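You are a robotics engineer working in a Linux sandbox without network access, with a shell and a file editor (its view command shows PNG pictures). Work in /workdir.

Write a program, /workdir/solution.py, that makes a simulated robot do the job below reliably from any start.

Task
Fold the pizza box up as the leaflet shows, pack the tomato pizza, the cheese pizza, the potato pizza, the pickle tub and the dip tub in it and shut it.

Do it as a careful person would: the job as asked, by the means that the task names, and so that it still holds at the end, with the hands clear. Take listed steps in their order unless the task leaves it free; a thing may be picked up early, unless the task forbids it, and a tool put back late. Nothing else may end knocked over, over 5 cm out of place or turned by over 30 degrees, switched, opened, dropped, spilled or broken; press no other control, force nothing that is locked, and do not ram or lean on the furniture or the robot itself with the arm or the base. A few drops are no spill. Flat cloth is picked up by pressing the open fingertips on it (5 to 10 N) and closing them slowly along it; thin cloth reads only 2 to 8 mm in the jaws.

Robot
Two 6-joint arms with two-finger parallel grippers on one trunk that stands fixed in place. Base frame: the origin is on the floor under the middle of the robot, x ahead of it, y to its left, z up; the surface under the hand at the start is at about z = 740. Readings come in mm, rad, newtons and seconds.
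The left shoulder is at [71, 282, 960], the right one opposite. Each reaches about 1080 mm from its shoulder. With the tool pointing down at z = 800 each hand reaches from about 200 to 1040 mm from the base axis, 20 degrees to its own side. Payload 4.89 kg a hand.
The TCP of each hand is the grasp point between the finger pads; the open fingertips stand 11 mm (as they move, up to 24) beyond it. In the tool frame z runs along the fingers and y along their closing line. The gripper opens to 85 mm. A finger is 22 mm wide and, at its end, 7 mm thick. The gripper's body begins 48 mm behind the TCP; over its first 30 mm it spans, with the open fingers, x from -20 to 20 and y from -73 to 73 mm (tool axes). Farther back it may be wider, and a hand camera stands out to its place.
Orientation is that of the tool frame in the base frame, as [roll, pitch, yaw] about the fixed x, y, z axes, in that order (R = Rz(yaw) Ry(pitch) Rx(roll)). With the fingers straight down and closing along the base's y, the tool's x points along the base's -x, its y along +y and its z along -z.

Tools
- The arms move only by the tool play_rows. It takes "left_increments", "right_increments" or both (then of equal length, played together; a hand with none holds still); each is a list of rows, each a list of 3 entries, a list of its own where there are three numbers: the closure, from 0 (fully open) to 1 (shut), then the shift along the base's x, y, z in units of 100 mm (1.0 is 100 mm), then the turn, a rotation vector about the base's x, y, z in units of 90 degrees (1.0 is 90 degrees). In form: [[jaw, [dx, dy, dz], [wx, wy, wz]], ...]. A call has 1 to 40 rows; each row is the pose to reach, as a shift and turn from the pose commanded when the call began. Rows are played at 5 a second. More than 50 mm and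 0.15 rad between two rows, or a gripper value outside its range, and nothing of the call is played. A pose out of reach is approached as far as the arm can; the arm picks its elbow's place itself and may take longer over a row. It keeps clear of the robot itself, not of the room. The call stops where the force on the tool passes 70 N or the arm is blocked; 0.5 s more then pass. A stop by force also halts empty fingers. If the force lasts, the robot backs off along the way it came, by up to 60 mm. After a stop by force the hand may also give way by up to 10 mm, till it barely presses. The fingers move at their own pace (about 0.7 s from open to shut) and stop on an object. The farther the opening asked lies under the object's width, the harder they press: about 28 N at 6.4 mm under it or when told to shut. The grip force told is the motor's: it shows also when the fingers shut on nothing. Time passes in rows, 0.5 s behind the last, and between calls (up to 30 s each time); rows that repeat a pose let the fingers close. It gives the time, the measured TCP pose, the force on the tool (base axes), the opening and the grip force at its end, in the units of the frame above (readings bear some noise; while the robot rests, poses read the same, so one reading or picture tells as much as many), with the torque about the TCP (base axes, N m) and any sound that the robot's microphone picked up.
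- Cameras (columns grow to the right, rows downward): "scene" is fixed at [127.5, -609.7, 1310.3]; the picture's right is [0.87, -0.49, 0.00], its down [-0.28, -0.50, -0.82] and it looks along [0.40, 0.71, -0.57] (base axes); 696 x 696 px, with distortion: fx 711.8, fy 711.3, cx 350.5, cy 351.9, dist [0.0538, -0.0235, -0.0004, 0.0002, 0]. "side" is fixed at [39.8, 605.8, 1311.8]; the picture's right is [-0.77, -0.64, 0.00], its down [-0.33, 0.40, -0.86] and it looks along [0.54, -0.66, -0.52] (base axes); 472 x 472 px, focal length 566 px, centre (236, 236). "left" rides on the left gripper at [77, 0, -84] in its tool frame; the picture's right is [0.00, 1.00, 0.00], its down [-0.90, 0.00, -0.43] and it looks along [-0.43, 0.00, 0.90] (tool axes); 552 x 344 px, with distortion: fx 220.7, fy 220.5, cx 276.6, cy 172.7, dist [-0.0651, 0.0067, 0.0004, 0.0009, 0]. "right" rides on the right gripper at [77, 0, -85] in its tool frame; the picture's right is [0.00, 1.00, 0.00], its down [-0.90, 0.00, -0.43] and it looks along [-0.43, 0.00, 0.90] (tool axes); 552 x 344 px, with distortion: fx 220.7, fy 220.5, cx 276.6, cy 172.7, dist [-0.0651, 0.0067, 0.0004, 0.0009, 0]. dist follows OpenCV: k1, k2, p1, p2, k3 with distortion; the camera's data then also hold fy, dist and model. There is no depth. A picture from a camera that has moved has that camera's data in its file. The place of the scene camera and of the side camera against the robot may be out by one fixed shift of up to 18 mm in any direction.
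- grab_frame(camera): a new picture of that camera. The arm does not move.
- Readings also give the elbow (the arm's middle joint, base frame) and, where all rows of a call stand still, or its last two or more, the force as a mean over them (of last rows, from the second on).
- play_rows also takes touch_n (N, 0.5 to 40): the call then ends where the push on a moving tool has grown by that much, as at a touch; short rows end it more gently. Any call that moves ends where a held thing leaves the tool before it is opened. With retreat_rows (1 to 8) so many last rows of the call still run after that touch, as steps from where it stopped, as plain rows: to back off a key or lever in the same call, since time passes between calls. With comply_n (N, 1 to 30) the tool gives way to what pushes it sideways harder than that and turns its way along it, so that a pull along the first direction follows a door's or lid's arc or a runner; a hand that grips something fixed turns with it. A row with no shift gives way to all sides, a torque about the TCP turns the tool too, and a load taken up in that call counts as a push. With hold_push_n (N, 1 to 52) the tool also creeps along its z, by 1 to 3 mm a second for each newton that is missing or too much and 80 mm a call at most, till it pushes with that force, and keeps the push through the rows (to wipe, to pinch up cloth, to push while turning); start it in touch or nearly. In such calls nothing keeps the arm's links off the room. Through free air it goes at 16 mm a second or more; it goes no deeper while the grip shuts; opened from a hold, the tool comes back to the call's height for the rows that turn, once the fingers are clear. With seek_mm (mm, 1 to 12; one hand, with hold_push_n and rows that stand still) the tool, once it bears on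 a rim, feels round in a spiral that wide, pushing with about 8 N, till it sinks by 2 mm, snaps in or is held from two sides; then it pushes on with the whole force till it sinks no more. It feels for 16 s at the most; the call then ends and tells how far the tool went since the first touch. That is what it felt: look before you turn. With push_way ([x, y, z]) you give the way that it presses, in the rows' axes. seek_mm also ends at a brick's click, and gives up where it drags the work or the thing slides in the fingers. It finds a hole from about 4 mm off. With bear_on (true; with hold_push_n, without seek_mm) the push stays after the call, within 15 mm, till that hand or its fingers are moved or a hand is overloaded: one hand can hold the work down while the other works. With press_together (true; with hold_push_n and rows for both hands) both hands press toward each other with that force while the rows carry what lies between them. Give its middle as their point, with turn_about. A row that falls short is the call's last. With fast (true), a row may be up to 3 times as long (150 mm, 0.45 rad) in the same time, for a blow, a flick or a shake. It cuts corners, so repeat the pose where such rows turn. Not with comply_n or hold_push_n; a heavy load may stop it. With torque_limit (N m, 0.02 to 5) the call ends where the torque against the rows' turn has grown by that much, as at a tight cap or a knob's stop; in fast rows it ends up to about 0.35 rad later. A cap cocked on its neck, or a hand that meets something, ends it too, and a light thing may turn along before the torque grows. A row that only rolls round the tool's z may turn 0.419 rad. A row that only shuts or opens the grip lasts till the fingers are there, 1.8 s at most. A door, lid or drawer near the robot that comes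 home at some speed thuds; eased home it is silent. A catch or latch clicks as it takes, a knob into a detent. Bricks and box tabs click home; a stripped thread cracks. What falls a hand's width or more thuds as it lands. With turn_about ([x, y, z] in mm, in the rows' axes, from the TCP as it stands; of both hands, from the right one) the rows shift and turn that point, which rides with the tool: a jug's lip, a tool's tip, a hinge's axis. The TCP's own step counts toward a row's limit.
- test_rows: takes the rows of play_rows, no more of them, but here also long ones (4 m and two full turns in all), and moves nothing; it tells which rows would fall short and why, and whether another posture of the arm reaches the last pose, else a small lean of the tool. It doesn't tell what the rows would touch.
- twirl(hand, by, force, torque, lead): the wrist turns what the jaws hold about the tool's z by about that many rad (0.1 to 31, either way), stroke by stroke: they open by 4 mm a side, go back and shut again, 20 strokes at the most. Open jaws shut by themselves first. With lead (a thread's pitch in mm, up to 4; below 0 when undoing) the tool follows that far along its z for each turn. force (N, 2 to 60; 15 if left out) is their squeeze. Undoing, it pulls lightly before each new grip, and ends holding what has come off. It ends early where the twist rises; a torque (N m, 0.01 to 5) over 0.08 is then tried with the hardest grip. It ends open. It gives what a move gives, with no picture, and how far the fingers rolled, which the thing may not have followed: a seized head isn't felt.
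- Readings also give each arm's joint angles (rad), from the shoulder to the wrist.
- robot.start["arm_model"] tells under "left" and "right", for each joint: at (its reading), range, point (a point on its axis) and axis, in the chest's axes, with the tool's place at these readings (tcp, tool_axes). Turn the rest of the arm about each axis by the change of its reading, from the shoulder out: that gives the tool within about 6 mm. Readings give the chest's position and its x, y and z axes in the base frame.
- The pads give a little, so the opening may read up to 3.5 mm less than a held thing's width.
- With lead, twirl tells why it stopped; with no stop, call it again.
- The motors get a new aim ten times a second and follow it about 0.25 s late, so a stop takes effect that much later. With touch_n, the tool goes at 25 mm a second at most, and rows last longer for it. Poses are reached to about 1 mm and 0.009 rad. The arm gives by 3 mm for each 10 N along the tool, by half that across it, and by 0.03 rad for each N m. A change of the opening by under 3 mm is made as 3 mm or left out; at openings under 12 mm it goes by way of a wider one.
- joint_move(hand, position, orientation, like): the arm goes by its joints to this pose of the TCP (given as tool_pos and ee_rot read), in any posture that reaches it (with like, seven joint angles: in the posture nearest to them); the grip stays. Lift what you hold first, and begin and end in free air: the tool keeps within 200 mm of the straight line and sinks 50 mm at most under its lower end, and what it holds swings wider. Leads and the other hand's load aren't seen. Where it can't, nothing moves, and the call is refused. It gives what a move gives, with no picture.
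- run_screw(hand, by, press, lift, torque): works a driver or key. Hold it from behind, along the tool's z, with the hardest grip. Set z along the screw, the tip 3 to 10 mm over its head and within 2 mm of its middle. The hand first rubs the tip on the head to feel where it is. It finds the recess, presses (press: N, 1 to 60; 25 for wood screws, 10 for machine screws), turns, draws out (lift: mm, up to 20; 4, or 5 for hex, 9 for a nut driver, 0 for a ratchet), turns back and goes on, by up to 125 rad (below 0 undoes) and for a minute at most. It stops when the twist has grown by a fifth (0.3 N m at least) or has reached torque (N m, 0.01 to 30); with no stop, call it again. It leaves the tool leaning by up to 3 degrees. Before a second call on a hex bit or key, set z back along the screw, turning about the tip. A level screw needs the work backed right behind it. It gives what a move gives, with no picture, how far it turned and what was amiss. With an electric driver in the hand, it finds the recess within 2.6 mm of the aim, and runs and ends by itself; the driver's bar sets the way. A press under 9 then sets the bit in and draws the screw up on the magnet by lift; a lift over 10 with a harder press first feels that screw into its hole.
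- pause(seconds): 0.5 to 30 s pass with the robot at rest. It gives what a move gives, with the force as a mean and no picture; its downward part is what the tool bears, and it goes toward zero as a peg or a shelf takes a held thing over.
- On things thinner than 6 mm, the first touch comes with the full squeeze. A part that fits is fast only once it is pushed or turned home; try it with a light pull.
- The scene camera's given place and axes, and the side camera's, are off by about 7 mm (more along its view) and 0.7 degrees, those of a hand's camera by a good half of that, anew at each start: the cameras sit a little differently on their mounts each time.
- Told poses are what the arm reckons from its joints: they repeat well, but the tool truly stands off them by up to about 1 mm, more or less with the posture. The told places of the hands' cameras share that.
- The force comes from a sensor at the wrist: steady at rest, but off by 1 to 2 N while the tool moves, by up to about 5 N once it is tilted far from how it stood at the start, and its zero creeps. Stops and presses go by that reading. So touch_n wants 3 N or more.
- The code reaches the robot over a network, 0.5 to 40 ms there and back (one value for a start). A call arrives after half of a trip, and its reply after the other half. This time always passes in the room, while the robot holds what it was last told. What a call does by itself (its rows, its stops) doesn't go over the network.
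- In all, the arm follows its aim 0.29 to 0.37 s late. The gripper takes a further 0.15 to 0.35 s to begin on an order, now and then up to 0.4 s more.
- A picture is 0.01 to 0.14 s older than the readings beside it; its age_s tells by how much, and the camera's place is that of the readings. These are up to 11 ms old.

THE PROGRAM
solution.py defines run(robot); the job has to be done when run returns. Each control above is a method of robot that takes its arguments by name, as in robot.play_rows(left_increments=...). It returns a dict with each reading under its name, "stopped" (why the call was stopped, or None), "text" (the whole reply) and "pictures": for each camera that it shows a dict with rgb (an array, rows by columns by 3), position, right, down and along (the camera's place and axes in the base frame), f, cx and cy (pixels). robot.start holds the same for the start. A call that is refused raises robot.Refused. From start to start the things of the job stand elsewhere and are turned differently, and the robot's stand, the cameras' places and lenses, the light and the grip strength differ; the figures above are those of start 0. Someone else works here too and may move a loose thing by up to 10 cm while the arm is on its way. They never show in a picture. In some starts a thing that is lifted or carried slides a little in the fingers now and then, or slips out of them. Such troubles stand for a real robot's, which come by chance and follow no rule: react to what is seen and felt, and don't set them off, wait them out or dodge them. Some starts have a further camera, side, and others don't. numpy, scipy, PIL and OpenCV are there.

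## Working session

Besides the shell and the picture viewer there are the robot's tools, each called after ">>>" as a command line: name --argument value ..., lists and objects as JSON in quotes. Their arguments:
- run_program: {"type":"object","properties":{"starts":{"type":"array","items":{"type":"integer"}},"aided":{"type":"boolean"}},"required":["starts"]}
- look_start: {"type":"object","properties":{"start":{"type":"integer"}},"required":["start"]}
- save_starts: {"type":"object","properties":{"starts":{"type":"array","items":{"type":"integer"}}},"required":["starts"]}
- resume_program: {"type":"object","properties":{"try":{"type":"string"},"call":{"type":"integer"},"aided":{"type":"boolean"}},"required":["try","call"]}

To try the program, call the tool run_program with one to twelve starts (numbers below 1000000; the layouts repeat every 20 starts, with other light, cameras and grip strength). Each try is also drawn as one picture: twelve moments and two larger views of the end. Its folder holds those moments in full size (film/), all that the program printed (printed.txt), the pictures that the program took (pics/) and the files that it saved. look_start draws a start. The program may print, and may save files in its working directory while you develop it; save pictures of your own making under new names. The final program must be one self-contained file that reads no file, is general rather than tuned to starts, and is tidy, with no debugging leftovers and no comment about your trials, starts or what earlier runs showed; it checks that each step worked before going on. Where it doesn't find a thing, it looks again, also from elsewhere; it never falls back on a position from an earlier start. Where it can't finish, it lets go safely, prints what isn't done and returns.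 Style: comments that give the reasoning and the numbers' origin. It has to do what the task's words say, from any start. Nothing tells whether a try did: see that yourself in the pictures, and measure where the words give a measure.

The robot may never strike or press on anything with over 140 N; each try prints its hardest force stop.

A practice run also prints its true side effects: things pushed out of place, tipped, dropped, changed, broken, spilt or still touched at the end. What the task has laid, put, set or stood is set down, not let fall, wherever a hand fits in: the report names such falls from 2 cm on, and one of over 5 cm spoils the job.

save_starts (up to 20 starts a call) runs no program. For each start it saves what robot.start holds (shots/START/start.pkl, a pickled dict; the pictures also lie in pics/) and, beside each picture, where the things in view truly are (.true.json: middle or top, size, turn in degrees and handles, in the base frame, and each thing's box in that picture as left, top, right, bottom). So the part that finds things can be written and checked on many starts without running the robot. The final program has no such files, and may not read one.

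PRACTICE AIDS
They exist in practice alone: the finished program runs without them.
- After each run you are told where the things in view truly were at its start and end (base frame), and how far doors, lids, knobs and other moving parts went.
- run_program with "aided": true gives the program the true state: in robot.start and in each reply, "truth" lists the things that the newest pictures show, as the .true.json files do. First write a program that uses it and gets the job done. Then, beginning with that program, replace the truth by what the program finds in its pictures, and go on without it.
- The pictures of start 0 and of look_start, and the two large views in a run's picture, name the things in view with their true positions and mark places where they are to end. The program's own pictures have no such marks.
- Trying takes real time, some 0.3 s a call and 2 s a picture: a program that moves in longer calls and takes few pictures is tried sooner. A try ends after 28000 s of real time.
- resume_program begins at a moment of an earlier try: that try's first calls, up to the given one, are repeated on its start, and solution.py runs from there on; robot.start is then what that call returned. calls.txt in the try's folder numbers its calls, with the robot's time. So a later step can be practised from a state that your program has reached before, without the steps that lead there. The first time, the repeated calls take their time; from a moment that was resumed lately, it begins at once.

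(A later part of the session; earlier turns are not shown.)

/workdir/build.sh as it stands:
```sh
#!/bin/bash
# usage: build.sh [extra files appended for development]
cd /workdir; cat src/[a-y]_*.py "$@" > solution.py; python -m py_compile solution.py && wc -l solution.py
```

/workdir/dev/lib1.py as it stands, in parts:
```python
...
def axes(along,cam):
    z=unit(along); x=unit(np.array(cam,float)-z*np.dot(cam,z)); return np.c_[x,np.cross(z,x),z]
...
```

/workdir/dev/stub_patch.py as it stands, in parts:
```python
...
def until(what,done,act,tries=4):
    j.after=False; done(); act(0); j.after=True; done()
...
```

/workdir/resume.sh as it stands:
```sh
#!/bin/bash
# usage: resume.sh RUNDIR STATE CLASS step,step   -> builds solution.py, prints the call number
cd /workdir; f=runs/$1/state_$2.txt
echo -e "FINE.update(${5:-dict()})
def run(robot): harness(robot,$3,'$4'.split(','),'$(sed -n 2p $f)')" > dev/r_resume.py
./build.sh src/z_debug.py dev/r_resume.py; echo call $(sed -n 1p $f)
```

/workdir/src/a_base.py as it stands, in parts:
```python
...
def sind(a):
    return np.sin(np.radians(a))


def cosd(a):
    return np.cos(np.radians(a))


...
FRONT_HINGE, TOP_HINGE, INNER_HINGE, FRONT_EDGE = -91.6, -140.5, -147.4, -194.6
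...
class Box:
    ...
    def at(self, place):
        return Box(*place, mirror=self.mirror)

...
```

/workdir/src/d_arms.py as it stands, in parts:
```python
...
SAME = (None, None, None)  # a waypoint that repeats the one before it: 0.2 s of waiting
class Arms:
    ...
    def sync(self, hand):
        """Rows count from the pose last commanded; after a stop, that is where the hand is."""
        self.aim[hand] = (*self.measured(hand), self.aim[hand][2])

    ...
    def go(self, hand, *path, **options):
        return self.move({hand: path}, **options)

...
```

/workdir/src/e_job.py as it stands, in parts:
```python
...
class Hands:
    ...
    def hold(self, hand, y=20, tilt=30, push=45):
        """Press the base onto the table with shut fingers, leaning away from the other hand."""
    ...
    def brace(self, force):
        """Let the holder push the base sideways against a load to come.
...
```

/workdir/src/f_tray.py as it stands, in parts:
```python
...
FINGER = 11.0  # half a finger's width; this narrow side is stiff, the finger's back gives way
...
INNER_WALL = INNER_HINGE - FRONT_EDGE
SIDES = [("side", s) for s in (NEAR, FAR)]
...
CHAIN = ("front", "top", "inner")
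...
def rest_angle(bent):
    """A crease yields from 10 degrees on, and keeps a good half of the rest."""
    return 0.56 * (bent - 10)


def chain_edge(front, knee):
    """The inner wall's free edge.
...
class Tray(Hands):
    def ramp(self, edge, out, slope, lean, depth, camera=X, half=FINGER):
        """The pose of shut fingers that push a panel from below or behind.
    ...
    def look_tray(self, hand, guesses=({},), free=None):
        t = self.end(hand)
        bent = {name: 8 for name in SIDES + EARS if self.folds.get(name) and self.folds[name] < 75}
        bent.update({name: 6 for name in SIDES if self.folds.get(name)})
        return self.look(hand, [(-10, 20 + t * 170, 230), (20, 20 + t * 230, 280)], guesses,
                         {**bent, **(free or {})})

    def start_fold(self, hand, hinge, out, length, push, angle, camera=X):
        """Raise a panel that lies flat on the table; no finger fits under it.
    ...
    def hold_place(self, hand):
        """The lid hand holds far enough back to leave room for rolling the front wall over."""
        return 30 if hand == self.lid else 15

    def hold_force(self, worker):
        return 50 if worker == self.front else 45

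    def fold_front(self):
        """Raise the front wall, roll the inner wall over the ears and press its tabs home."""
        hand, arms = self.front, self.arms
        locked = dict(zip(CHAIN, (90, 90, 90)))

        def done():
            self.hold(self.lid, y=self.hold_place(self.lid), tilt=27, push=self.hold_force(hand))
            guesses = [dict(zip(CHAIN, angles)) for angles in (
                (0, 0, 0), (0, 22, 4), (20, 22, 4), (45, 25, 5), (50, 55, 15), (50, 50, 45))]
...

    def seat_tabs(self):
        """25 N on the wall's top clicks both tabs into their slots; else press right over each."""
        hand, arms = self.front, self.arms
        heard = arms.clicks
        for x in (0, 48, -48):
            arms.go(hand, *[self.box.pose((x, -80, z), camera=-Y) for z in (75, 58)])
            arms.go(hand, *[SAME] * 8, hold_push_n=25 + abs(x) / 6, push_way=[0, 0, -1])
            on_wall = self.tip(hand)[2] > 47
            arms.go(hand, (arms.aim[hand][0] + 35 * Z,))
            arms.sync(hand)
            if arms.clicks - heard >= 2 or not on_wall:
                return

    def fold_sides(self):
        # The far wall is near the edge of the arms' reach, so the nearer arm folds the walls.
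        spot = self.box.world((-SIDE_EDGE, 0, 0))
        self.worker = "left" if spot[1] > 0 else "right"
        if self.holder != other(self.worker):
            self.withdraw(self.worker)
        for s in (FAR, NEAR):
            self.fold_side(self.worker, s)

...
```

>>> run_program --starts '[11,10,18,4,27,65]' --aided true

```text
start 11: the program ran to its end; ended at 225 s after 111 calls; force stops 0; side effects: pz box is still touched; picture: runs/055_start11/film.png
truly, at the start (base frame, mm): pizza box middle [424.0, 160.0, 741.0], turned 7.0 degrees; tomato pizza middle [699.0, 132.0, 750.0], turned 115.0 degrees; pizza box inside top [423.0, 161.0, 743.0], turned 7.0 degrees; cheese pizza middle [646.0, 26.0, 750.0], turned -10.0 degrees; potato pizza middle [597.0, -68.0, 750.0], turned -82.0 degrees; pickle tub middle [720.0, 227.0, 750.0], turned 50.0 degrees; dip tub middle [650.0, -208.0, 750.0], turned -101.0 degrees; cheese potato price card middle [782.0, 518.0, 781.0], turned -90.0 degrees; card holder middle [781.0, 633.0, 811.0], turned -90.0 degrees; potato rack middle [602.0, 575.0, 765.0], turned -90.0 degrees; slotted block middle [782.0, 575.0, 754.0], turned -90.0 degrees; pizza box right lid wing middle [496.0, 401.0, 741.0], turned to 0.0 degrees (shut 90.0, open 0.0); pizza box right back ear middle [520.0, 288.0, 741.0], turned to 0.0 degrees (shut 90.0, open 0.0); small croquette middle [470.0, -365.0, 759.0], turned -90.0 degrees; leaflet middle [884.0, -21.0, 873.0], turned -90.0 degrees; sauce tub middle [582.0, -470.0, 755.0], turned -90.0 degrees
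truly, at the end (base frame, mm): pizza box middle [423.0, 159.0, 741.0], turned 7.0 degrees; tomato pizza middle [699.0, 132.0, 750.0], turned 115.0 degrees; pizza box inside top [423.0, 160.0, 743.0], turned 7.0 degrees; cheese pizza middle [646.0, 26.0, 750.0], turned -10.0 degrees; potato pizza middle [597.0, -68.0, 750.0], turned -82.0 degrees; pickle tub middle [720.0, 227.0, 750.0], turned 50.0 degrees; dip tub middle [650.0, -208.0, 750.0], turned -101.0 degrees; pizza box right back ear middle [471.0, 255.0, 766.0], turned to 86.5 degrees (shut 90.0, open 0.0); pizza box back wall middle [410.0, 274.0, 742.0], turned to 0.5 degrees (shut 90.0, open 0.0); pizza box left back ear middle [354.0, 241.0, 766.0], turned to 85.7 degrees (shut 90.0, open 0.0); pizza box right side middle [509.0, 169.0, 766.0], turned to 90.1 degrees (shut 90.0, open 0.0); pizza box left side middle [337.0, 148.0, 766.0], turned to 89.9 degrees (shut 90.0, open 0.0); pizza box inner wall middle [433.0, 75.0, 769.0], turned to 108.4 degrees (shut 90.0, open 0.0); pizza box wall top middle [434.0, 71.0, 792.0], turned to 69.7 degrees (shut 90.0, open 0.0); pizza box front wall middle [434.0, 68.0, 766.0], turned to 89.8 degrees (shut 90.0, open 0.0); pizza box right front ear middle [491.0, 78.0, 766.0], turned to 89.6 degrees (shut 90.0, open 0.0)
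truly, parts that move: pizza box right lid wing turns from 90 (shut) to 0 (open) degrees: 0 at the start, 0 to 0 on the way, 0 at the end; pizza box right back ear turns from 90 (shut) to 0 (open) degrees: 0 at the start, -70.7 to 86.6 on the way, 86.5 at the end; pizza box back wall turns from 90 (shut) to 0 (open) degrees: -0 at the start, -0 to 0.5 on the way, 0.5 at the end; pizza box right side turns from 90 (shut) to 0 (open) degrees: -0 at the start, -0 to 158.4 on the way, 90.1 at the end; pizza box left side turns from 90 (shut) to 0 (open) degrees: -0 at the start, -0 to 158.5 on the way, 89.9 at the end; pizza box front wall turns from 90 (shut) to 0 (open) degrees: -0 at the start, -0.1 to 90.6 on the way, 89.8 at the end; pizza box left back ear turns from 90 (shut) to 0 (open) degrees: 0 at the start, -71.1 to 85.9 on the way, 85.7 at the end; pizza box wall top turns from 90 (shut) to 0 (open) degrees: 0 at the start, 0 to 85.2 on the way, 69.7 at the end
ALL DONE 111 calls

start 10: the program ran to its end; ended at 388 s after 193 calls; force stops 0; side effects: pz box is still touched; picture: runs/055_start10/film.png
truly, at the start (base frame, mm): pizza box middle [441.0, 62.0, 741.0], turned 163.0 degrees; tomato pizza middle [674.0, 168.0, 750.0], turned 161.0 degrees; pizza box inside top [441.0, 60.0, 743.0], turned 163.0 degrees; cheese pizza middle [676.0, 74.0, 750.0], turned -86.0 degrees; potato pizza middle [710.0, -73.0, 750.0], turned 166.0 degrees; pickle tub middle [763.0, 280.0, 750.0], turned -35.0 degrees; dip tub middle [590.0, -176.0, 750.0], turned -28.0 degrees; pizza box left lid wing middle [470.0, -188.0, 741.0], turned to 0.0 degrees (shut 90.0, open 0.0); pizza box left back ear middle [513.0, -81.0, 741.0],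 turned to 0.0 degrees (shut 90.0, open 0.0); pizza box inner wall middle [492.0, 226.0, 741.0], turned to 0.0 degrees (shut 90.0, open 0.0); pizza box wall top middle [484.0, 200.0, 741.0], turned to -0.0 degrees (shut 90.0, open 0.0); pizza box lid middle [375.0, -155.0, 741.0], turned to 0.0 degrees (shut 90.0, open 0.0); pizza box front wall middle [475.0, 173.0, 741.0], turned to -0.0 degrees (shut 90.0, open 0.0); pizza box back wall middle [407.0, -49.0, 741.0], turned to -0.0 degrees (shut 90.0, open 0.0); small croquette middle [470.0, -365.0, 759.0], turned -90.0 degrees; pizza box left side middle [548.0, 29.0, 741.0], turned to 0.0 degrees (shut 90.0, open 0.0)
truly, at the end (base frame, mm): pizza box middle [441.0, 62.0, 741.0], turned 163.0 degrees; tomato pizza middle [674.0, 168.0, 750.0], turned 161.0 degrees; pizza box inside top [441.0, 60.0, 743.0], turned 163.0 degrees; cheese pizza middle [676.0, 74.0, 750.0], turned -86.0 degrees; potato pizza middle [710.0, -73.0, 750.0], turned 166.0 degrees; pickle tub middle [763.0, 280.0, 750.0], turned -35.0 degrees; dip tub middle [590.0, -176.0, 750.0], turned -28.0 degrees; pizza box left back ear middle [470.0, -41.0, 765.0], turned to 86.5 degrees (shut 90.0, open 0.0); pizza box right back ear middle [358.0, -7.0, 765.0], turned to 85.5 degrees (shut 90.0, open 0.0); pizza box back wall middle [407.0, -49.0, 742.0], turned to 0.5 degrees (shut 90.0, open 0.0); pizza box left side middle [523.0, 36.0, 766.0], turned to 91.1 degrees (shut 90.0, open 0.0); pizza box right side middle [359.0, 87.0, 766.0], turned to 91.1 degrees (shut 90.0, open 0.0); pizza box left front ear middle [522.0, 130.0, 765.0], turned to 87.8 degrees (shut 90.0, open 0.0); pizza box right front ear middle [413.0, 164.0, 765.0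], turned to 87.7 degrees (shut 90.0, open 0.0); pizza box inner wall middle [473.0, 163.0, 792.0], turned to 57.8 degrees (shut 90.0, open 0.0); pizza box front wall middle [474.0, 167.0, 758.0], turned to 41.8 degrees (shut 90.0, open 0.0)
truly, parts that move: pizza box left lid wing turns from 90 (shut) to 0 (open) degrees: 0 at the start, 0 to 0 on the way, -0 at the end; pizza box left back ear turns from 90 (shut) to 0 (open) degrees: 0 at the start, -71 to 86.8 on the way, 86.5 at the end; pizza box inner wall turns from 90 (shut) to 0 (open) degrees: 0 at the start, 0 to 103.8 on the way, 57.8 at the end; pizza box wall top turns from 90 (shut) to 0 (open) degrees: -0 at the start, -0 to 95.3 on the way, 52.3 at the end; pizza box lid turns from 90 (shut) to 0 (open) degrees: 0 at the start, -0.1 to 0 on the way, -0 at the end; pizza box front wall turns from 90 (shut) to 0 (open) degrees: -0 at the start, -0 to 90.5 on the way, 41.8 at the end; pizza box back wall turns from 90 (shut) to 0 (open) degrees: -0 at the start, -0 to 0.6 on the way, 0.5 at the end; pizza box left side turns from 90 (shut) to 0 (open) degrees: 0 at the start, 0 to 158.5 on the way, 91.1 at the end
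FAILED in fold_front could not lock the front wall

start 18: the program ran to its end; ended at 383 s after 192 calls; force stops 0; side effects: pz box is still touched; picture: runs/055_start18/film.png
truly, at the start (base frame, mm): pizza box middle [425.0, 13.0, 741.0], turned -172.0 degrees; tomato pizza middle [654.0, 37.0, 750.0], turned 163.0 degrees; pizza box inside top [425.0, 11.0, 743.0], turned -172.0 degrees; cheese pizza middle [772.0, 215.0, 750.0], turned -157.0 degrees; potato pizza middle [660.0, -104.0, 750.0], turned 22.0 degrees; pickle tub middle [670.0, 165.0, 750.0], turned -70.0 degrees; dip tub middle [665.0, -192.0, 750.0], turned -120.0 degrees; leaflet middle [834.0, -78.0, 873.0], turned -90.0 degrees; pizza box left lid wing middle [557.0, -201.0, 741.0], turned to 0.0 degrees (shut 90.0, open 0.0); pizza box left front ear middle [518.0, 145.0, 741.0], turned to -0.0 degrees (shut 90.0, open 0.0); pizza box left back ear middle [551.0, -86.0, 741.0], turned to 0.0 degrees (shut 90.0, open 0.0); pizza box inner wall middle [401.0, 183.0, 741.0], turned to 0.0 degrees (shut 90.0, open 0.0); pizza box lid middle [456.0, -212.0, 741.0], turned to 0.0 degrees (shut 90.0, open 0.0); pizza box wall top middle [405.0, 156.0, 741.0], turned to -0.0 degrees (shut 90.0, open 0.0); pizza box left side middle [535.0, 28.0, 741.0], turned to 0.0 degrees (shut 90.0, open 0.0); pizza box front wall middle [409.0, 128.0, 741.0], turned to -0.0 degrees (shut 90.0, open 0.0)
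truly, at the end (base frame, mm): pizza box middle [425.0, 10.0, 741.0], turned -172.0 degrees; tomato pizza middle [654.0, 37.0, 750.0], turned 163.0 degrees; pizza box inside top [425.0, 8.0, 743.0], turned -172.0 degrees; cheese pizza middle [772.0, 215.0, 750.0], turned -157.0 degrees; potato pizza middle [660.0, -104.0, 750.0], turned 22.0 degrees; pickle tub middle [670.0, 165.0, 750.0], turned -70.0 degrees; dip tub middle [665.0, -192.0, 750.0], turned -120.0 degrees; pizza box left back ear middle [495.0, -72.0, 766.0], turned to 85.9 degrees (shut 90.0, open 0.0); pizza box right back ear middle [379.0, -87.0, 766.0], turned to 86.3 degrees (shut 90.0, open 0.0); pizza box back wall middle [440.0, -105.0, 742.0], turned to 0.5 degrees (shut 90.0, open 0.0); pizza box left side middle [510.0, 21.0, 766.0], turned to 90.5 degrees (shut 90.0, open 0.0); pizza box right side middle [339.0, -2.0, 766.0], turned to 90.6 degrees (shut 90.0, open 0.0); pizza box left front ear middle [469.0, 106.0, 766.0], turned to 87.8 degrees (shut 90.0, open 0.0); pizza box right front ear middle [356.0, 91.0, 766.0], turned to 87.3 degrees (shut 90.0, open 0.0); pizza box inner wall middle [410.0, 115.0, 793.0], turned to 60.6 degrees (shut 90.0, open 0.0); pizza box front wall middle [410.0, 119.0, 758.0], turned to 42.6 degrees (shut 90.0, open 0.0)
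truly, parts that move: pizza box left lid wing turns from 90 (shut) to 0 (open) degrees: 0 at the start, 0 to 0 on the way, 0 at the end; pizza box left front ear turns from 90 (shut) to 0 (open) degrees: -0 at the start, -69.9 to 98.8 on the way, 87.8 at the end; pizza box left back ear turns from 90 (shut) to 0 (open) degrees: 0 at the start, -69.9 to 86.1 on the way, 85.9 at the end; pizza box inner wall turns from 90 (shut) to 0 (open) degrees: 0 at the start, 0 to 109 on the way, 60.6 at the end; pizza box lid turns from 90 (shut) to 0 (open) degrees: 0 at the start, -0.3 to 0 on the way, -0.2 at the end; pizza box wall top turns from 90 (shut) to 0 (open) degrees: -0 at the start, -0 to 83.4 on the way, 48.9 at the end; pizza box left side turns from 90 (shut) to 0 (open) degrees: 0 at the start, 0 to 158.2 on the way, 90.5 at the end; pizza box front wall turns from 90 (shut) to 0 (open) degrees: -0 at the start, -0 to 90.5 on the way, 42.6 at the end
FAILED in fold_front could not lock the front wall

start 4: the program ran to its end; ended at 372 s after 174 calls; force stops 1, the hardest at 70 N; side effects: pz box is still touched; picture: runs/055_start4/film.png
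truly, at the start (base frame, mm): pizza box middle [573.0, 74.0, 741.0], turned -179.0 degrees; tomato pizza middle [774.0, 33.0, 750.0], turned 125.0 degrees; pizza box inside top [573.0, 72.0, 743.0], turned -179.0 degrees; cheese pizza middle [790.0, -258.0, 750.0], turned 56.0 degrees; potato pizza middle [772.0, 156.0, 750.0], turned 110.0 degrees; pickle tub middle [729.0, 255.0, 750.0], turned -178.0 degrees; dip tub middle [765.0, -143.0, 750.0], turned 103.0 degrees; pizza box inner wall middle [569.0, 245.0, 741.0], turned to 0.0 degrees (shut 90.0, open 0.0); pizza box left lid wing middle [679.0, -154.0, 741.0], turned to 0.0 degrees (shut 90.0, open 0.0); pizza box wall top middle [569.0, 218.0, 741.0], turned to -0.0 degrees (shut 90.0, open 0.0); pizza box lid middle [578.0, -154.0, 741.0], turned to 0.0 degrees (shut 90.0, open 0.0); pizza box lid flap middle [581.0, -260.0, 741.0], turned to 0.0 degrees (shut 90.0, open 0.0); pizza box front wall middle [570.0, 190.0, 741.0], turned to -0.0 degrees (shut 90.0, open 0.0); pizza box left front ear middle [681.0, 194.0, 741.0], turned to -0.0 degrees (shut 90.0, open 0.0); pizza box left back ear middle [687.0, -39.0, 741.0], turned to 0.0 degrees (shut 90.0, open 0.0); pizza box back wall middle [576.0, -43.0, 741.0], turned to -0.0 degrees (shut 90.0, open 0.0)
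truly, at the end (base frame, mm): pizza box middle [573.0, 94.0, 741.0], turned -179.0 degrees; tomato pizza middle [774.0, 33.0, 750.0], turned 125.0 degrees; pizza box inside top [573.0, 93.0, 743.0], turned -179.0 degrees; cheese pizza middle [790.0, -258.0, 750.0], turned 56.0 degrees; potato pizza middle [772.0, 156.0, 750.0], turned 110.0 degrees; pickle tub middle [729.0, 255.0, 750.0], turned -178.0 degrees; dip tub middle [765.0, -143.0, 750.0], turned 103.0 degrees; pizza box back wall middle [576.0, -22.0, 742.0], turned to 0.5 degrees (shut 90.0, open 0.0); pizza box right back ear middle [517.0, 3.0, 765.0], turned to 85.0 degrees (shut 90.0, open 0.0); pizza box left back ear middle [633.0, 5.0, 765.0], turned to 85.4 degrees (shut 90.0, open 0.0); pizza box right side middle [487.0, 92.0, 766.0], turned to 91.6 degrees (shut 90.0, open 0.0); pizza box left side middle [659.0, 96.0, 766.0], turned to 91.6 degrees (shut 90.0, open 0.0); pizza box lid middle [578.0, -133.0, 742.0], turned to -0.6 degrees (shut 90.0, open 0.0); pizza box left front ear middle [628.0, 185.0, 765.0], turned to 88.7 degrees (shut 90.0, open 0.0); pizza box right front ear middle [514.0, 182.0, 765.0], turned to 88.2 degrees (shut 90.0, open 0.0); pizza box front wall middle [570.0, 205.0, 758.0], turned to 40.5 degrees (shut 90.0, open 0.0)
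truly, parts that move: pizza box inner wall turns from 90 (shut) to 0 (open) degrees: 0 at the start, 0 to 81.9 on the way, 44.6 at the end; pizza box left lid wing turns from 90 (shut) to 0 (open) degrees: 0 at the start, 0 to 0 on the way, -0 at the end; pizza box wall top turns from 90 (shut) to 0 (open) degrees: -0 at the start, -0 to 83.8 on the way, 50.1 at the end; pizza box lid turns from 90 (shut) to 0 (open) degrees: 0 at the start, -0.6 to 0 on the way, -0.6 at the end; pizza box lid flap turns from 90 (shut) to 0 (open) degrees: 0 at the start, 0 to 0 on the way, 0 at the end; pizza box front wall turns from 90 (shut) to 0 (open) degrees: -0 at the start, -0.1 to 90.5 on the way, 40.5 at the end; pizza box left front ear turns from 90 (shut) to 0 (open) degrees: -0 at the start, -69.4 to 95 on the way, 88.7 at the end; pizza box left back ear turns from 90 (shut) to 0 (open) degrees: 0 at the start, -69.4 to 85.9 on the way, 85.4 at the end
While trying to lock the front wall: a move stopped: stopped in row 12 (right hand): the force on the tool passed its limit at 70 N (the readings are from after the stop); the commanded pose is now the measured one.
FAILED in fold_front could not lock the front wall

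start 27: the program ran to its end; ended at 242 s after 116 calls; force stops 0; side effects: pz box is still touched; picture: runs/055_start27/film.png
truly, at the start (base frame, mm): pizza box middle [486.0, 135.0, 741.0], turned -156.0 degrees; tomato pizza middle [719.0, 156.0, 750.0], turned 158.0 degrees; pizza box inside top [487.0, 133.0, 743.0], turned -156.0 degrees; cheese pizza middle [759.0, 45.0, 750.0], turned 160.0 degrees; potato pizza middle [760.0, -153.0, 750.0], turned 118.0 degrees; pickle tub middle [747.0, 258.0, 750.0], turned -144.0 degrees; dip tub middle [684.0, -278.0, 750.0], turned 135.0 degrees; pizza box left side middle [588.0, 180.0, 741.0], turned to 0.0 degrees (shut 90.0, open 0.0); pizza box left front ear middle [540.0, 287.0, 741.0], turned to -0.0 degrees (shut 90.0, open 0.0); pizza box front wall middle [439.0, 241.0, 741.0], turned to -0.0 degrees (shut 90.0, open 0.0); pizza box wall top middle [428.0, 267.0, 741.0], turned to -0.0 degrees (shut 90.0, open 0.0); pizza box left back ear middle [634.0, 74.0, 741.0], turned to 0.0 degrees (shut 90.0, open 0.0); pizza box inner wall middle [417.0, 292.0, 741.0], turned to 0.0 degrees (shut 90.0, open 0.0); pizza box back wall middle [533.0, 28.0, 741.0], turned to -0.0 degrees (shut 90.0, open 0.0); pizza box lid flap middle [620.0, -171.0, 741.0], turned to 0.0 degrees (shut 90.0, open 0.0); pizza box right side middle [384.0, 90.0, 741.0], turned to 0.0 degrees (shut 90.0, open 0.0)
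truly, at the end (base frame, mm): pizza box middle [485.0, 135.0, 741.0], turned -156.0 degrees; tomato pizza middle [719.0, 156.0, 750.0], turned 158.0 degrees; pizza box inside top [486.0, 133.0, 743.0], turned -156.0 degrees; cheese pizza middle [759.0, 45.0, 750.0], turned 160.0 degrees; potato pizza middle [760.0, -153.0, 750.0], turned 118.0 degrees; pickle tub middle [747.0, 258.0, 750.0], turned -144.0 degrees; dip tub middle [684.0, -278.0, 750.0], turned 135.0 degrees; pizza box left back ear middle [575.0, 76.0, 766.0], turned to 86.5 degrees (shut 90.0, open 0.0); pizza box back wall middle [532.0, 28.0, 742.0], turned to 0.5 degrees (shut 90.0, open 0.0); pizza box right back ear middle [467.0, 28.0, 766.0], turned to 86.0 degrees (shut 90.0, open 0.0); pizza box left side middle [564.0, 170.0, 766.0], turned to 89.9 degrees (shut 90.0, open 0.0); pizza box right side middle [406.0, 100.0, 766.0], turned to 89.9 degrees (shut 90.0, open 0.0); pizza box inner wall middle [451.0, 211.0, 769.0], turned to 107.2 degrees (shut 90.0, open 0.0); pizza box wall top middle [449.0, 215.0, 792.0], turned to 69.9 degrees (shut 90.0, open 0.0); pizza box front wall middle [448.0, 218.0, 766.0], turned to 89.7 degrees (shut 90.0, open 0.0); pizza box left front ear middle [501.0, 239.0, 766.0], turned to 89.6 degrees (shut 90.0, open 0.0)
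truly, parts that move: pizza box left side turns from 90 (shut) to 0 (open) degrees: 0 at the start, 0 to 158.3 on the way, 89.9 at the end; pizza box left front ear turns from 90 (shut) to 0 (open) degrees: -0 at the start, -70.4 to 90.4 on the way, 89.6 at the end; pizza box front wall turns from 90 (shut) to 0 (open) degrees: -0 at the start, -0.1 to 90.6 on the way, 89.7 at the end; pizza box wall top turns from 90 (shut) to 0 (open) degrees: -0 at the start, -0 to 86.7 on the way, 69.9 at the end; pizza box left back ear turns from 90 (shut) to 0 (open) degrees: 0 at the start, -70.3 to 86.6 on the way, 86.5 at the end; pizza box inner wall turns from 90 (shut) to 0 (open) degrees: 0 at the start, 0 to 107.8 on the way, 107.2 at the end; pizza box back wall turns from 90 (shut) to 0 (open) degrees: -0 at the start, -0 to 0.5 on the way, 0.5 at the end; pizza box lid flap turns from 90 (shut) to 0 (open) degrees: 0 at the start, 0 to 0 on the way, 0 at the end
ALL DONE 116 calls

start 65: the program ran to its end; ended at 363 s after 179 calls; force stops 1, the hardest at 70 N; side effects: pz box is still touched; picture: runs/055_start65/film.png
truly, at the start (base frame, mm): pizza box middle [507.0, 94.0, 741.0], turned -165.0 degrees; tomato pizza middle [696.0, 180.0, 750.0], turned 115.0 degrees; pizza box inside top [507.0, 92.0, 743.0], turned -165.0 degrees; cheese pizza middle [676.0, 277.0, 750.0], turned -91.0 degrees; potato pizza middle [772.0, -50.0, 750.0], turned -148.0 degrees; pickle tub middle [744.0, 32.0, 750.0], turned -11.0 degrees; dip tub middle [745.0, -145.0, 750.0], turned -101.0 degrees; pizza box left front ear middle [583.0, 236.0, 741.0], turned to -0.0 degrees (shut 90.0, open 0.0); pizza box inner wall middle [461.0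, 259.0, 741.0], turned to 0.0 degrees (shut 90.0, open 0.0); pizza box left lid wing middle [665.0, -102.0, 741.0], turned to 0.0 degrees (shut 90.0, open 0.0); pizza box wall top middle [469.0, 233.0, 741.0], turned to -0.0 degrees (shut 90.0, open 0.0); pizza box front wall middle [476.0, 206.0, 741.0], turned to -0.0 degrees (shut 90.0, open 0.0); pizza box left side middle [614.0, 123.0, 741.0], turned to 0.0 degrees (shut 90.0, open 0.0); pizza box lid flap middle [595.0, -228.0, 741.0], turned to 0.0 degrees (shut 90.0, open 0.0); pizza box lid middle [567.0, -125.0, 741.0], turned to 0.0 degrees (shut 90.0, open 0.0); pizza box left back ear middle [645.0, 12.0, 741.0], turned to 0.0 degrees (shut 90.0, open 0.0)
truly, at the end (base frame, mm): pizza box middle [502.0, 115.0, 741.0], turned -164.0 degrees; tomato pizza middle [696.0, 180.0, 750.0], turned 115.0 degrees; pizza box inside top [503.0, 114.0, 743.0], turned -164.0 degrees; cheese pizza middle [751.0, 243.0, 750.0], turned -74.0 degrees; potato pizza middle [772.0, -50.0, 750.0], turned -148.0 degrees; pickle tub middle [744.0, 32.0, 750.0], turned -11.0 degrees; dip tub middle [745.0, -145.0, 750.0], turned -101.0 degrees; pizza box back wall middle [534.0, 3.0, 742.0], turned to 0.6 degrees (shut 90.0, open 0.0); pizza box right back ear middle [471.0, 13.0, 765.0], turned to 85.9 degrees (shut 90.0, open 0.0); pizza box left back ear middle [583.0, 45.0, 765.0], turned to 86.3 degrees (shut 90.0, open 0.0); pizza box right side middle [420.0, 92.0, 766.0], turned to 91.9 degrees (shut 90.0, open 0.0); pizza box left side middle [585.0, 139.0, 766.0], turned to 91.7 degrees (shut 90.0, open 0.0); pizza box lid middle [564.0, -103.0, 742.0], turned to -0.7 degrees (shut 90.0, open 0.0); pizza box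 right front ear middle [424.0, 186.0, 765.0], turned to 88.3 degrees (shut 90.0, open 0.0); pizza box left front ear middle [533.0, 216.0, 765.0], turned to 88.2 degrees (shut 90.0, open 0.0); pizza box front wall middle [473.0, 222.0, 758.0], turned to 40.3 degrees (shut 90.0, open 0.0)
truly, parts that move: pizza box left front ear turns from 90 (shut) to 0 (open) degrees: -0 at the start, -68.1 to 95.5 on the way, 88.2 at the end; pizza box inner wall turns from 90 (shut) to 0 (open) degrees: 0 at the start, 0 to 81.8 on the way, 43.8 at the end; pizza box left lid wing turns from 90 (shut) to 0 (open) degrees: 0 at the start, 0 to 0 on the way, -0 at the end; pizza box wall top turns from 90 (shut) to 0 (open) degrees: -0 at the start, -0 to 85 on the way, 49.9 at the end; pizza box front wall turns from 90 (shut) to 0 (open) degrees: -0 at the start, -0.1 to 90.5 on the way, 40.3 at the end; pizza box left side turns from 90 (shut) to 0 (open) degrees: 0 at the start, 0 to 157.6 on the way, 91.7 at the end; pizza box lid flap turns from 90 (shut) to 0 (open) degrees: 0 at the start, 0 to 0 on the way, 0 at the end; pizza box lid turns from 90 (shut) to 0 (open) degrees: 0 at the start, -0.7 to 0 on the way, -0.7 at the end
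While trying to lock the front wall: a move stopped: stopped in row 12 (right hand): the force on the tool passed its limit at 70 N (the readings are from after the stop); the commanded pose is now the measured one.
FAILED in fold_front could not lock the front wall
```

```bash
cd /workdir; cat > lg.sh <<'EOF'
#!/bin/bash
# lg.sh RUN FROMPATTERN NLINES : compact log
sed -n "/$2/,\$p" /workdir/runs/$1/log.txt | grep -v "${4:-ZZZ}" | head -${3:-30} | sed 's/ e[NF][bf]=[-0-9/?]*//g; s/ s[NF]=[-0-9/?]*//g; s/w0.0\/[0-9.]*//; s/  */ /g; s/\[ /[/g' | cut -c1-190
EOF
chmod +x lg.sh; for s in 11 10 18 4; do echo == $s; ./lg.sh 055_start$s "STEP fold_front" 22 "brace\|look\|hold r\|release\|withdraw\|touch" | sed -n '2p;5,22p'; done
```

```text
== 11
79 165 SEE [423. 159.3 6.3] err [-0. 0.3 -0.7] n=151 0.97 front=1/-0
85 177 start_fold r [-0.6 -209.6 0.9] F[0.4 0.3 0.2] hold [-1.5 6.2 50.1] 
87 180 start_fold r [-0.1 -205.5 0.2] F[1.1 -16.7 3.9] hold [-1.5 7.1 49.8] 
88 182 start_fold r [-0.1 -205.5 0.2] F[1.2 -12.5 1. ] hold [-1.3 6.7 50.1] 
89 183 start_fold r [0. -183. 42.7] F[3.6 -9. 7.7] hold [-1.7 6.4 49.8] 
90 185 start_fold r [-0.3 -211.5 42.8] F[0.2 0.7 -0.3] hold [-1.4 6.7 49.9] 
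92 190 fold_front r [-0.4 -194.4 57.7] F[0.7 -0.1 0.5] hold [1. 1.6 50.7] 
93 194 fold_front r [-0.6 -95.6 74.2] F[0.5 -2. 0.6] hold [1.3 1.3 50.5] 
94 197 fold_front r [-0.3 -78.8 56.3] F[2.9 -1.4 9.6] hold [0.7 1.5 50.5] 
95 200 fold_front r [-0.9 -52. 38.3] F[0.3 0.6 4. ] hold [1.1 1.3 50.5] 
98 206 fold_front r [-0.6 -72.6 14. ] F[-1.2 19.5 3.7] hold [1.7 -14. 51. ] 
99 207 fold_front r [0.2 -62.3 74.6] F[0.5 0.1 -0.6] hold [1.6 -12.6 51. ] 
101 209 seat_tabs r [-0.3 -79.9 58. ] F[0.2 0.7 -0.2] hold [0.8 1.5 47.8] 
102 212 seat_tabs r [-0.2 -79.8 53.7] F[7.2 -2.4 24.9] hold [-0.3 0.9 46.9] 
103 213 seat_tabs r [-0. -80.1 77. ] F[0.3 0. -0.3] hold [0.4 1.1 48.1] 
104 214 seat_tabs r [47.9 -79.3 59. ] F[-0.1 -0.1 0.1] hold [0.5 1.4 47.5] 
105 216 seat_tabs r [47.4 -79.8 53.4] F[5.6 -4.3 33.2] hold [-0.3 1. 47. ] 
106 217 seat_tabs r [48.3 -80.1 74.7] F[0.3 0.3 -0.2] hold [0.6 0.8 47.6] 
107 218 seat_tabs r [-48.8 -79.8 58.9] F[0.8 0.4 -0.1] hold [0.9 0.8 48. ] 
== 10
85 173 SEE [440.7 60.7 163. ] err [0.7 -0.3 0. ] n=162 0.97 front=1/0
90 183 start_fold l [0. -210.2 0.6] F[0.5 0.1 -0.3] hold [0.2 7.4 48.4] 
92 186 start_fold l [0.1 -205.3 0.2] F[2.8 -16.4 1.8] hold [0.2 7.4 48. ] 
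93 187 start_fold l [0. -205.2 0.2] F[2.7 -16.3 1.8] hold [0.3 7.3 48. ] 
94 188 start_fold l [-0. -205.3 0.1] F[1.3 -12.8 1.5] hold [0.4 7.8 48.3] 
95 190 start_fold l [-0.4 -183.1 41.7] F[0.5 -7.3 3.2] hold [-0.1 7.7 48.2] 
96 191 start_fold l [0.2 -211.6 42.6] F[0.2 -0.2 -0.1] hold [0.3 7.3 48.2] 
98 197 fold_front l [-0.4 -194.6 57.2] F[0.2 -0. -0.2] hold [0.5 1.5 47. ] 
99 200 fold_front l [-0.3 -95.5 73.6] F[0. -2.2 -0.5] hold [0.3 1.4 47.3] 
100 203 fold_front l [-0.3 -78.4 54.9] F[0.9 0.3 8.7] hold [-0.1 1. 46.6] 
101 206 fold_front l [-0.8 -52.3 38. ] F[-0.1 0.3 4.5] hold [0. 1. 47.] 
103 211 fold_front l [-0.4 -71.6 14.4] F[0.8 22.9 7.3] hold [-0.6 -14.4 46.3] 
104 212 fold_front l [-0.1 -62.3 74.9] F[0.5 -0.2 -1.2] hold [-1. -12.1 47. ] 
106 214 seat_tabs l [0.6 -80.1 57.5] F[0.8 -0.4 0.4] hold [0.8 1.1 49.3] 
107 217 seat_tabs l [-0.6 -79.5 51. ] F[6.2 0.7 26.6] hold [-0.8 0.5 48.6] 
108 218 seat_tabs l [-0.1 -80.3 76.2] F[0.3 -0.4 -0.9] hold [-0.6 1. 48.7] 
109 219 seat_tabs l [48.5 -80. 59. ] F[0.2 -0.2 0.3] hold [0.2 1.5 49.1] 
110 221 seat_tabs l [47.8 -78.2 52.2] F[8.3 1.3 34.1] hold [-1.1 0.1 48.2] 
111 222 seat_tabs l [48.7 -80. 75.2] F[0.3 -0. -0.4] hold [-1.5 1.1 48.3] 
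== 18
84 170 SEE [423.2 11.2 187.8] err [-0.8 -0.8 -0.2] n=159 0.95
89 181 start_fold l [-0.7 -210. 0.4] F[-0. -0.1 0.1] hold [1.1 7.5 48.4] 
91 184 start_fold l [-0.3 -206.7 -0.1] F[-1.4 -17.4 2.7] hold [1.4 8.2 48.5] 
92 185 start_fold l [-0.3 -206.6 -0.2] F[-1.2 -14.1 3.7] hold [1.1 7.7 48.6] 
93 186 start_fold l [-0.3 -206.6 -0.1] F[-1.6 -13.5 1. ] hold [1.3 8.1 48.7] 
94 188 start_fold l [-0.5 -183.6 40.9] F[-1. -6.2 3.4] hold [1.1 7.3 48.2] 
95 189 start_fold l [0.3 -211.5 42.3] F[-0.8 0.5 0.7] hold [1.6 8. 49.1] 
97 195 fold_front l [-0.2 -194.1 57.5] F[-0.3 -0.1 0.4] hold [-1.5 1.9 48.4] 
98 198 fold_front l [-0. -96. 73.1] F[-0.3 -2.6 0.8] hold [-1.4 1.7 47.9] 
99 201 fold_front l [-0.3 -79.3 55.3] F[2. -3.2 8.5] hold [-1.6 1.7 47.6] 
100 204 fold_front l [-0.7 -52.2 38.1] F[-0. -0.2 4.4] hold [-1.6 1.6 47.7] 
102 208 fold_front l [-0.6 -73.4 13.4] F[-1.9 16.5 3.6] hold [-0.7 -14.4 50.6] 
103 210 fold_front l [-0.1 -62.2 74.2] F[-0.5 -0.2 0.7] hold [-0.7 -12.6 50.7] 
106 213 seat_tabs l [0.1 -80.1 57.9] F[-0.7 -0.7 0.9] hold [0.7 -0.6 48.4] 
107 216 seat_tabs l [-0.1 -79.4 51.7] F[4.7 -1. 24. ] hold [-0.7 -1. 47.6] 
108 216 seat_tabs l [-0.1 -80.2 77.3] F[0.4 0.1 0.1] hold [-0. -0.2 48.1] 
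109 218 seat_tabs l [48. -80.2 58. ] F[-0.5 0.1 1.1] hold [0.3 -0.3 48.4] 
110 220 seat_tabs l [48.4 -78.5 52. ] F[6.9 -1.3 31.7] hold [-0.9 -0.7 47.5] 
111 221 seat_tabs l [48. -80. 75.1] F[-1. -0.1 -0.2] hold [0.3 -0.3 48.3] 
== 4
89 184 SEE [571.5 69.9 181.1] err [0.5 -2.1 0.1] n=165 0.98
95 196 start_fold l [0.1 -209.4 1. ] F[0.2 0.5 -0.1] hold [1.5 9.3 50.6] 
97 199 start_fold l [-0.6 -206.8 0.8] F[1.8 -15.4 0.9] hold [1.4 9.8 50.4] 
98 200 start_fold l [-0.6 -206.8 0.8] F[0.5 -14.5 3.3] hold [1.4 9.4 50.3] 
99 202 start_fold l [-0.6 -206.8 0.8] F[2. -16.1 1.4] hold [1.3 9.6 50.1] 
100 203 start_fold l [-0.3 -184.2 42.9] F[1.8 -9.3 8.6] hold [0.8 9. 49.6] 
101 205 start_fold l [0.3 -211.3 43.7] F[0.1 0.6 -0.5] hold [1.2 9.4 50.5] 
103 211 fold_front l [-0. -194.5 58.4] F[0.2 0.8 0.1] hold [-0.1 3.5 50. ] 
104 214 fold_front l [0.1 -95.8 74.1] F[1.4 -1.3 1.1] hold [-0.6 3.4 49.5] 
105 217 fold_front l [-0.7 -79.3 56.6] F[1.4 -1.3 9.2] hold [-0.8 3.1 49.4] 
106 220 fold_front l [-0.6 -52.6 38.7] F[-0.2 0.5 4. ] hold [-0.5 2.8 49.4] 
109 225 fold_front l [-0.3 -64.9 12.7] F[0.4 2. 1.6] hold [1. 3.8 8.2] ! stopped in row 12 (right hand): the force on the tool passed its limit at 70 N (the readings are from after the stop)
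110 226 let_go r [-1.9 51.9 41.4] F[0.2 0.2 0. ] 
111 228 let_go r [-1.4 52.7 227.7] F[0.6 0.1 0.1] 
113 232 let_go l [0.2 -57.1 57.2] F[0.2 -0. -0.4] 
114 234 let_go l [0.3 -57.7 230.1] F[0. 0. -0.4] 
119 245 SEE [573.9 92.6 181. ] err [0.9 -3.4 0. ] n=144 0.88 front=49/? top=59/? inner=15/40
120 251 fold_front l [0. -127.5 146.2] F[0.3 0.4 -0.3] hold [7.9 6. 49.7] 
121 254 fold_front l [-0.5 -81.2 58.2] F[0.5 -0.3 0.8] hold [7.4 5.8 49.5] 
```

```bash
cd /workdir && python - <<'EOF'
p='src/f_tray.py'; s=open(p).read()
old=s[s.index("    def fold_front(self)"):s.index("    def seat_tabs")]
new='''    def chain_pose(self, front, knee, radius, give=0.0, off=0.0):
        """Shut fingers on the back of the inner wall, `radius` from the knee.

        give is added for what the arm yields, off holds them that far outside.
        """
        slope = front + knee
        lean = np.interp(slope, [30, 70], [12, 0])
        edge = chain_edge(front, knee) + give * np.array([0, sind(slope), cosd(slope)]) - off * Y
        depth = INNER_WALL - radius
        if slope > 180:  # the wall points downward, and the fingertips' outer edge bears on it
            return self.ramp(edge, -Y, slope, 0, depth + 2 * FINGER, -Y, -FINGER)
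        depth = min(depth, edge[2] - 2.5 - 2 * FINGER * sind(lean))  # 1 mm over the table
        return self.ramp(edge, -Y, slope, lean, depth, -Y)

    def roll_front(self, front, knee):
        """From the angles at which they rest, bring the front wall to 90 and the knee to 128 degrees.

        Of the two creases at the knee, the one that has been bent more is the softer and takes
        all further bending.  That has to be the top one, or the tabs end too high.
        """
        hand, arms, pose = self.front, self.arms, self.chain_pose

        def rise(front, top, radius):
            # The fingers creep toward the edge; sliding the other way, they would bend the knee.
            entry = pose(front, knee, radius, off=14)
            arms.go(hand, (entry[0] + 25 * Z, entry[1], 0.0), entry, *[
                pose(front + u * (top - front), knee + np.interp(u, [0, 0.3, 1], [0, 19, 14]), radius + 4 * u)
                for u in np.linspace(0, 1, 11)], step=20)

        if front < 22:
            # The edge is still too low for the fingers to reach far in behind it.
            rise(front, 66, 36)
            front = rest_angle(66)
            arms.go(hand, pose(45, knee + 10, 40), pose(front, knee, 40, off=14), step=20)
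        if knee < 60:
            # Close to the knee (10 N, under which the arm gives 4 mm) the top crease bears far more.
            rise(front, 88, 14)
            arms.go(hand, *[pose(90, k, 18, np.interp(k - knee, [16, 34], [1, 4]))
                            for k in np.linspace(knee + 16, 90, 10)], SAME, SAME, pose(90, 90, 18))
            knee = 76
        else:
            rise(front, 88, 38)
        arms.go(hand, *[pose(90, k, np.interp(k, [110, 128], [43, 47]))
                        for k in np.linspace(knee + 14, 128, 7)], step=8)

    def tuck_front(self, standing):
        """Push the inner wall in low down, then drag it down so that its tabs find the slots.

        Over the last 20 degrees the tabs scrape on the base.  They bind unless the fingers slide
        up the wall meanwhile and so take the load off them.
        """
        def corner(y, z, lean=10):
            return self.box.pose(np.array([0, y + FINGER * cosd(lean), z - FINGER * sind(lean)]),
                                 np.array([0, -sind(lean), -cosd(lean)]), -Y)

        hand, arms = self.front, self.arms
        if standing:
            arms.go(hand, corner(-60, 85, 3), corner(-60, 30, 3))
        self.brace(14 * Y)
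        arms.go(hand, corner(-61, 29, 3), corner(-60, 20, 7), corner(-62, 14), corner(-66, 11.5), step=8)
        # The wall's face ends at y = -83; 10 mm more is 24 N.  Beyond 34 N the box would slide.
        if not arms.go(hand, corner(-70, 11.5), corner(-82, 18), corner(-93, 23), step=4, touch_n=34):
            arms.go(hand, corner(-93, 9), SAME, step=5)
        arms.go(hand, corner(-76, 11), corner(-68, 20), self.box.pose((0, -62, 75), camera=-Y), step=20)
        self.brace(np.zeros(3))

    def fold_front(self):
        """Raise the front wall, roll the inner wall over the ears and press its tabs home."""
        hand, arms = self.front, self.arms
        shapes, heard = [(0, 0, 0), (0, 8, 16), (28, 8, 16), (45, 25, 20)], arms.clicks

        def done():
            self.hold(self.lid, y=self.hold_place(self.lid), tilt=27, push=self.hold_force(hand))
            self.look_tray(hand, [dict(zip(CHAIN, shape)) for shape in shapes], {"front": 8, "top": 5})
            return self.folds["front"] > 80 and arms.clicks >= heard + 2

        def act(attempt):
            nonlocal heard
            front, knee = self.folds["front"], self.folds["top"] + self.folds["inner"]
            arms.go(hand, self.box.pose((0, -175, 160), camera=-Y))
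            if 2 * front + knee < 14:
                felt = self.start_fold(hand, TOP_HINGE * Y, -Y, TOP_HINGE - FRONT_EDGE,
                                       14 + 2 * min(attempt, 2), 54, -Y)
                if felt is None:
                    return
                self.box = self.box.at(self.box.place - np.clip(felt, -3, 3) * self.box.axes[:, 1])
                front, knee = 0, 22
            if front < 80:
                heard = arms.clicks
                self.roll_front(front, knee)
                shapes[:] = [(43, 50, 50), (90, 90, 90)]  # sprung open again, or standing
            self.tuck_front(front >= 80)
            self.seat_tabs()

        self.until("lock the front wall", done, act, tries=6)
        self.folds.update(dict.fromkeys([*CHAIN, *SIDES], 90))

'''
s=s.replace(old,new)
old=s[s.index("    def seat_tabs(self)"):s.index("    def fold_sides")]
new='''    def seat_tabs(self):
        """25 N on the wall's top clicks both tabs into their slots."""
        hand, arms = self.front, self.arms
        arms.go(hand, *[self.box.pose((0, -80, z), camera=-Y) for z in (75, 58)])
        arms.go(hand, *[SAME] * 8, hold_push_n=25, push_way=[0, 0, -1])
        arms.go(hand, (arms.aim[hand][0] + 35 * Z,))
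        arms.sync(hand)

'''
s=s.replace(old,new)
open(p,'w').write(s)
EOF
python dev/stub.py Tray fold_sides,fold_ears,fold_front 6 ; cat dev/stub_patch.py; ./resume.sh 055_start4 fold_front Tray fold_front "tuck_front=1"
```

```text
6 t=188 wristx 197.27@fold_side.act:765 arms 122.57@tuck_front:867
j.box=r.box; j.front,j.lid=HANDS[::-1] if j.box.mirror else HANDS
class F:
    def support(s,*a): return 100,1.
def see(views,guesses=({},),free=None,**kw):
    j.folds={**j.folds,**guesses[-1 if j.after else 0]}; return F()
j.see=see; j.after=False
def until(what,done,act,tries=4):
    j.after=False; done(); act(0); j.after=True; done()
j.until=until
sf=j.start_fold
j.start_fold=lambda *a: sf(*a) or 0.
1016 solution.py
call 82
```

```bash
cd /workdir && sed -i 's/(28, 8, 16), (45, 25, 20)\], arms.clicks/(28, 8, 16), (45, 25, 20), (43, 50, 50)], arms.clicks/' src/f_tray.py && ./resume.sh 055_start4 fold_front Tray fold_front "tuck_front=4"
```

```text
1016 solution.py
call 82
```

>>> resume_program --try "055_start4" --call 82 --aided true

```text
start 4: the program ran to its end; ended at 301 s after 80 calls; force stops 1, the hardest at 70 N; side effects: pz box is still touched; picture: runs/056_start4/film.png
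truly, at the start (base frame, mm): pizza box middle [573.0, 74.0, 741.0], turned -179.0 degrees; tomato pizza middle [774.0, 33.0, 750.0], turned 125.0 degrees; pizza box inside top [573.0, 72.0, 743.0], turned -179.0 degrees; cheese pizza middle [790.0, -258.0, 750.0], turned 56.0 degrees; potato pizza middle [772.0, 156.0, 750.0], turned 110.0 degrees; pickle tub middle [729.0, 255.0, 750.0], turned -178.0 degrees; dip tub middle [765.0, -143.0, 750.0], turned 103.0 degrees; pizza box inner wall middle [569.0, 245.0, 741.0], turned to 0.0 degrees (shut 90.0, open 0.0); pizza box left lid wing middle [679.0, -154.0, 741.0], turned to 0.0 degrees (shut 90.0, open 0.0); pizza box wall top middle [569.0, 218.0, 741.0], turned to -0.0 degrees (shut 90.0, open 0.0); pizza box lid middle [578.0, -154.0, 741.0], turned to 0.0 degrees (shut 90.0, open 0.0); pizza box lid flap middle [581.0, -260.0, 741.0], turned to 0.0 degrees (shut 90.0, open 0.0); pizza box front wall middle [570.0, 190.0, 741.0], turned to -0.0 degrees (shut 90.0, open 0.0); pizza box left front ear middle [681.0, 194.0, 741.0], turned to -0.0 degrees (shut 90.0, open 0.0); pizza box left back ear middle [687.0, -39.0, 741.0], turned to 0.0 degrees (shut 90.0, open 0.0); pizza box back wall middle [576.0, -43.0, 741.0], turned to -0.0 degrees (shut 90.0, open 0.0)
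truly, at the end (base frame, mm): pizza box middle [572.0, 95.0, 741.0], turned -178.0 degrees; tomato pizza middle [774.0, 33.0, 750.0], turned 125.0 degrees; pizza box inside top [572.0, 93.0, 743.0], turned -178.0 degrees; cheese pizza middle [790.0, -258.0, 750.0], turned 56.0 degrees; potato pizza middle [772.0, 156.0, 750.0], turned 110.0 degrees; pickle tub middle [729.0, 255.0, 750.0], turned -178.0 degrees; dip tub middle [765.0, -143.0, 750.0], turned 103.0 degrees; pizza box back wall middle [576.0, -21.0, 742.0], turned to 0.5 degrees (shut 90.0, open 0.0); pizza box right back ear middle [517.0, 3.0, 765.0], turned to 85.0 degrees (shut 90.0, open 0.0); pizza box left back ear middle [634.0, 6.0, 765.0], turned to 85.4 degrees (shut 90.0, open 0.0); pizza box right side middle [486.0, 92.0, 766.0], turned to 91.1 degrees (shut 90.0, open 0.0); pizza box left side middle [658.0, 98.0, 766.0], turned to 91.3 degrees (shut 90.0, open 0.0); pizza box inner wall middle [570.0, 180.0, 766.0], turned to 89.3 degrees (shut 90.0, open 0.0); pizza box wall top middle [570.0, 183.0, 791.0], turned to 89.9 degrees (shut 90.0, open 0.0); pizza box front wall middle [570.0, 187.0, 766.0], turned to 89.4 degrees (shut 90.0, open 0.0); pizza box lid middle [579.0, -132.0, 742.0], turned to -0.5 degrees (shut 90.0, open 0.0)
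truly, parts that move: pizza box inner wall turns from 90 (shut) to 0 (open) degrees: 0 at the start, 0 to 109.4 on the way, 89.3 at the end; pizza box left lid wing turns from 90 (shut) to 0 (open) degrees: 0 at the start, 0 to 0 on the way, -0 at the end; pizza box wall top turns from 90 (shut) to 0 (open) degrees: -0 at the start, -0 to 97.5 on the way, 89.9 at the end; pizza box lid turns from 90 (shut) to 0 (open) degrees: 0 at the start, -0.5 to 0 on the way, -0.5 at the end; pizza box lid flap turns from 90 (shut) to 0 (open) degrees: 0 at the start, 0 to 0 on the way, 0 at the end; pizza box front wall turns from 90 (shut) to 0 (open) degrees: -0 at the start, -0 to 90.6 on the way, 89.4 at the end; pizza box left front ear turns from 90 (shut) to 0 (open) degrees: -0 at the start, -69.4 to 92.1 on the way, 89.6 at the end; pizza box left back ear turns from 90 (shut) to 0 (open) degrees: 0 at the start, -69.4 to 85.9 on the way, 85.4 at the end
While trying to lock the front wall: a move stopped: stopped in row 9 (right hand): the force on the tool passed its limit at 70 N (the readings are from after the stop); the commanded pose is now the measured one.
ALL DONE 162 calls
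```

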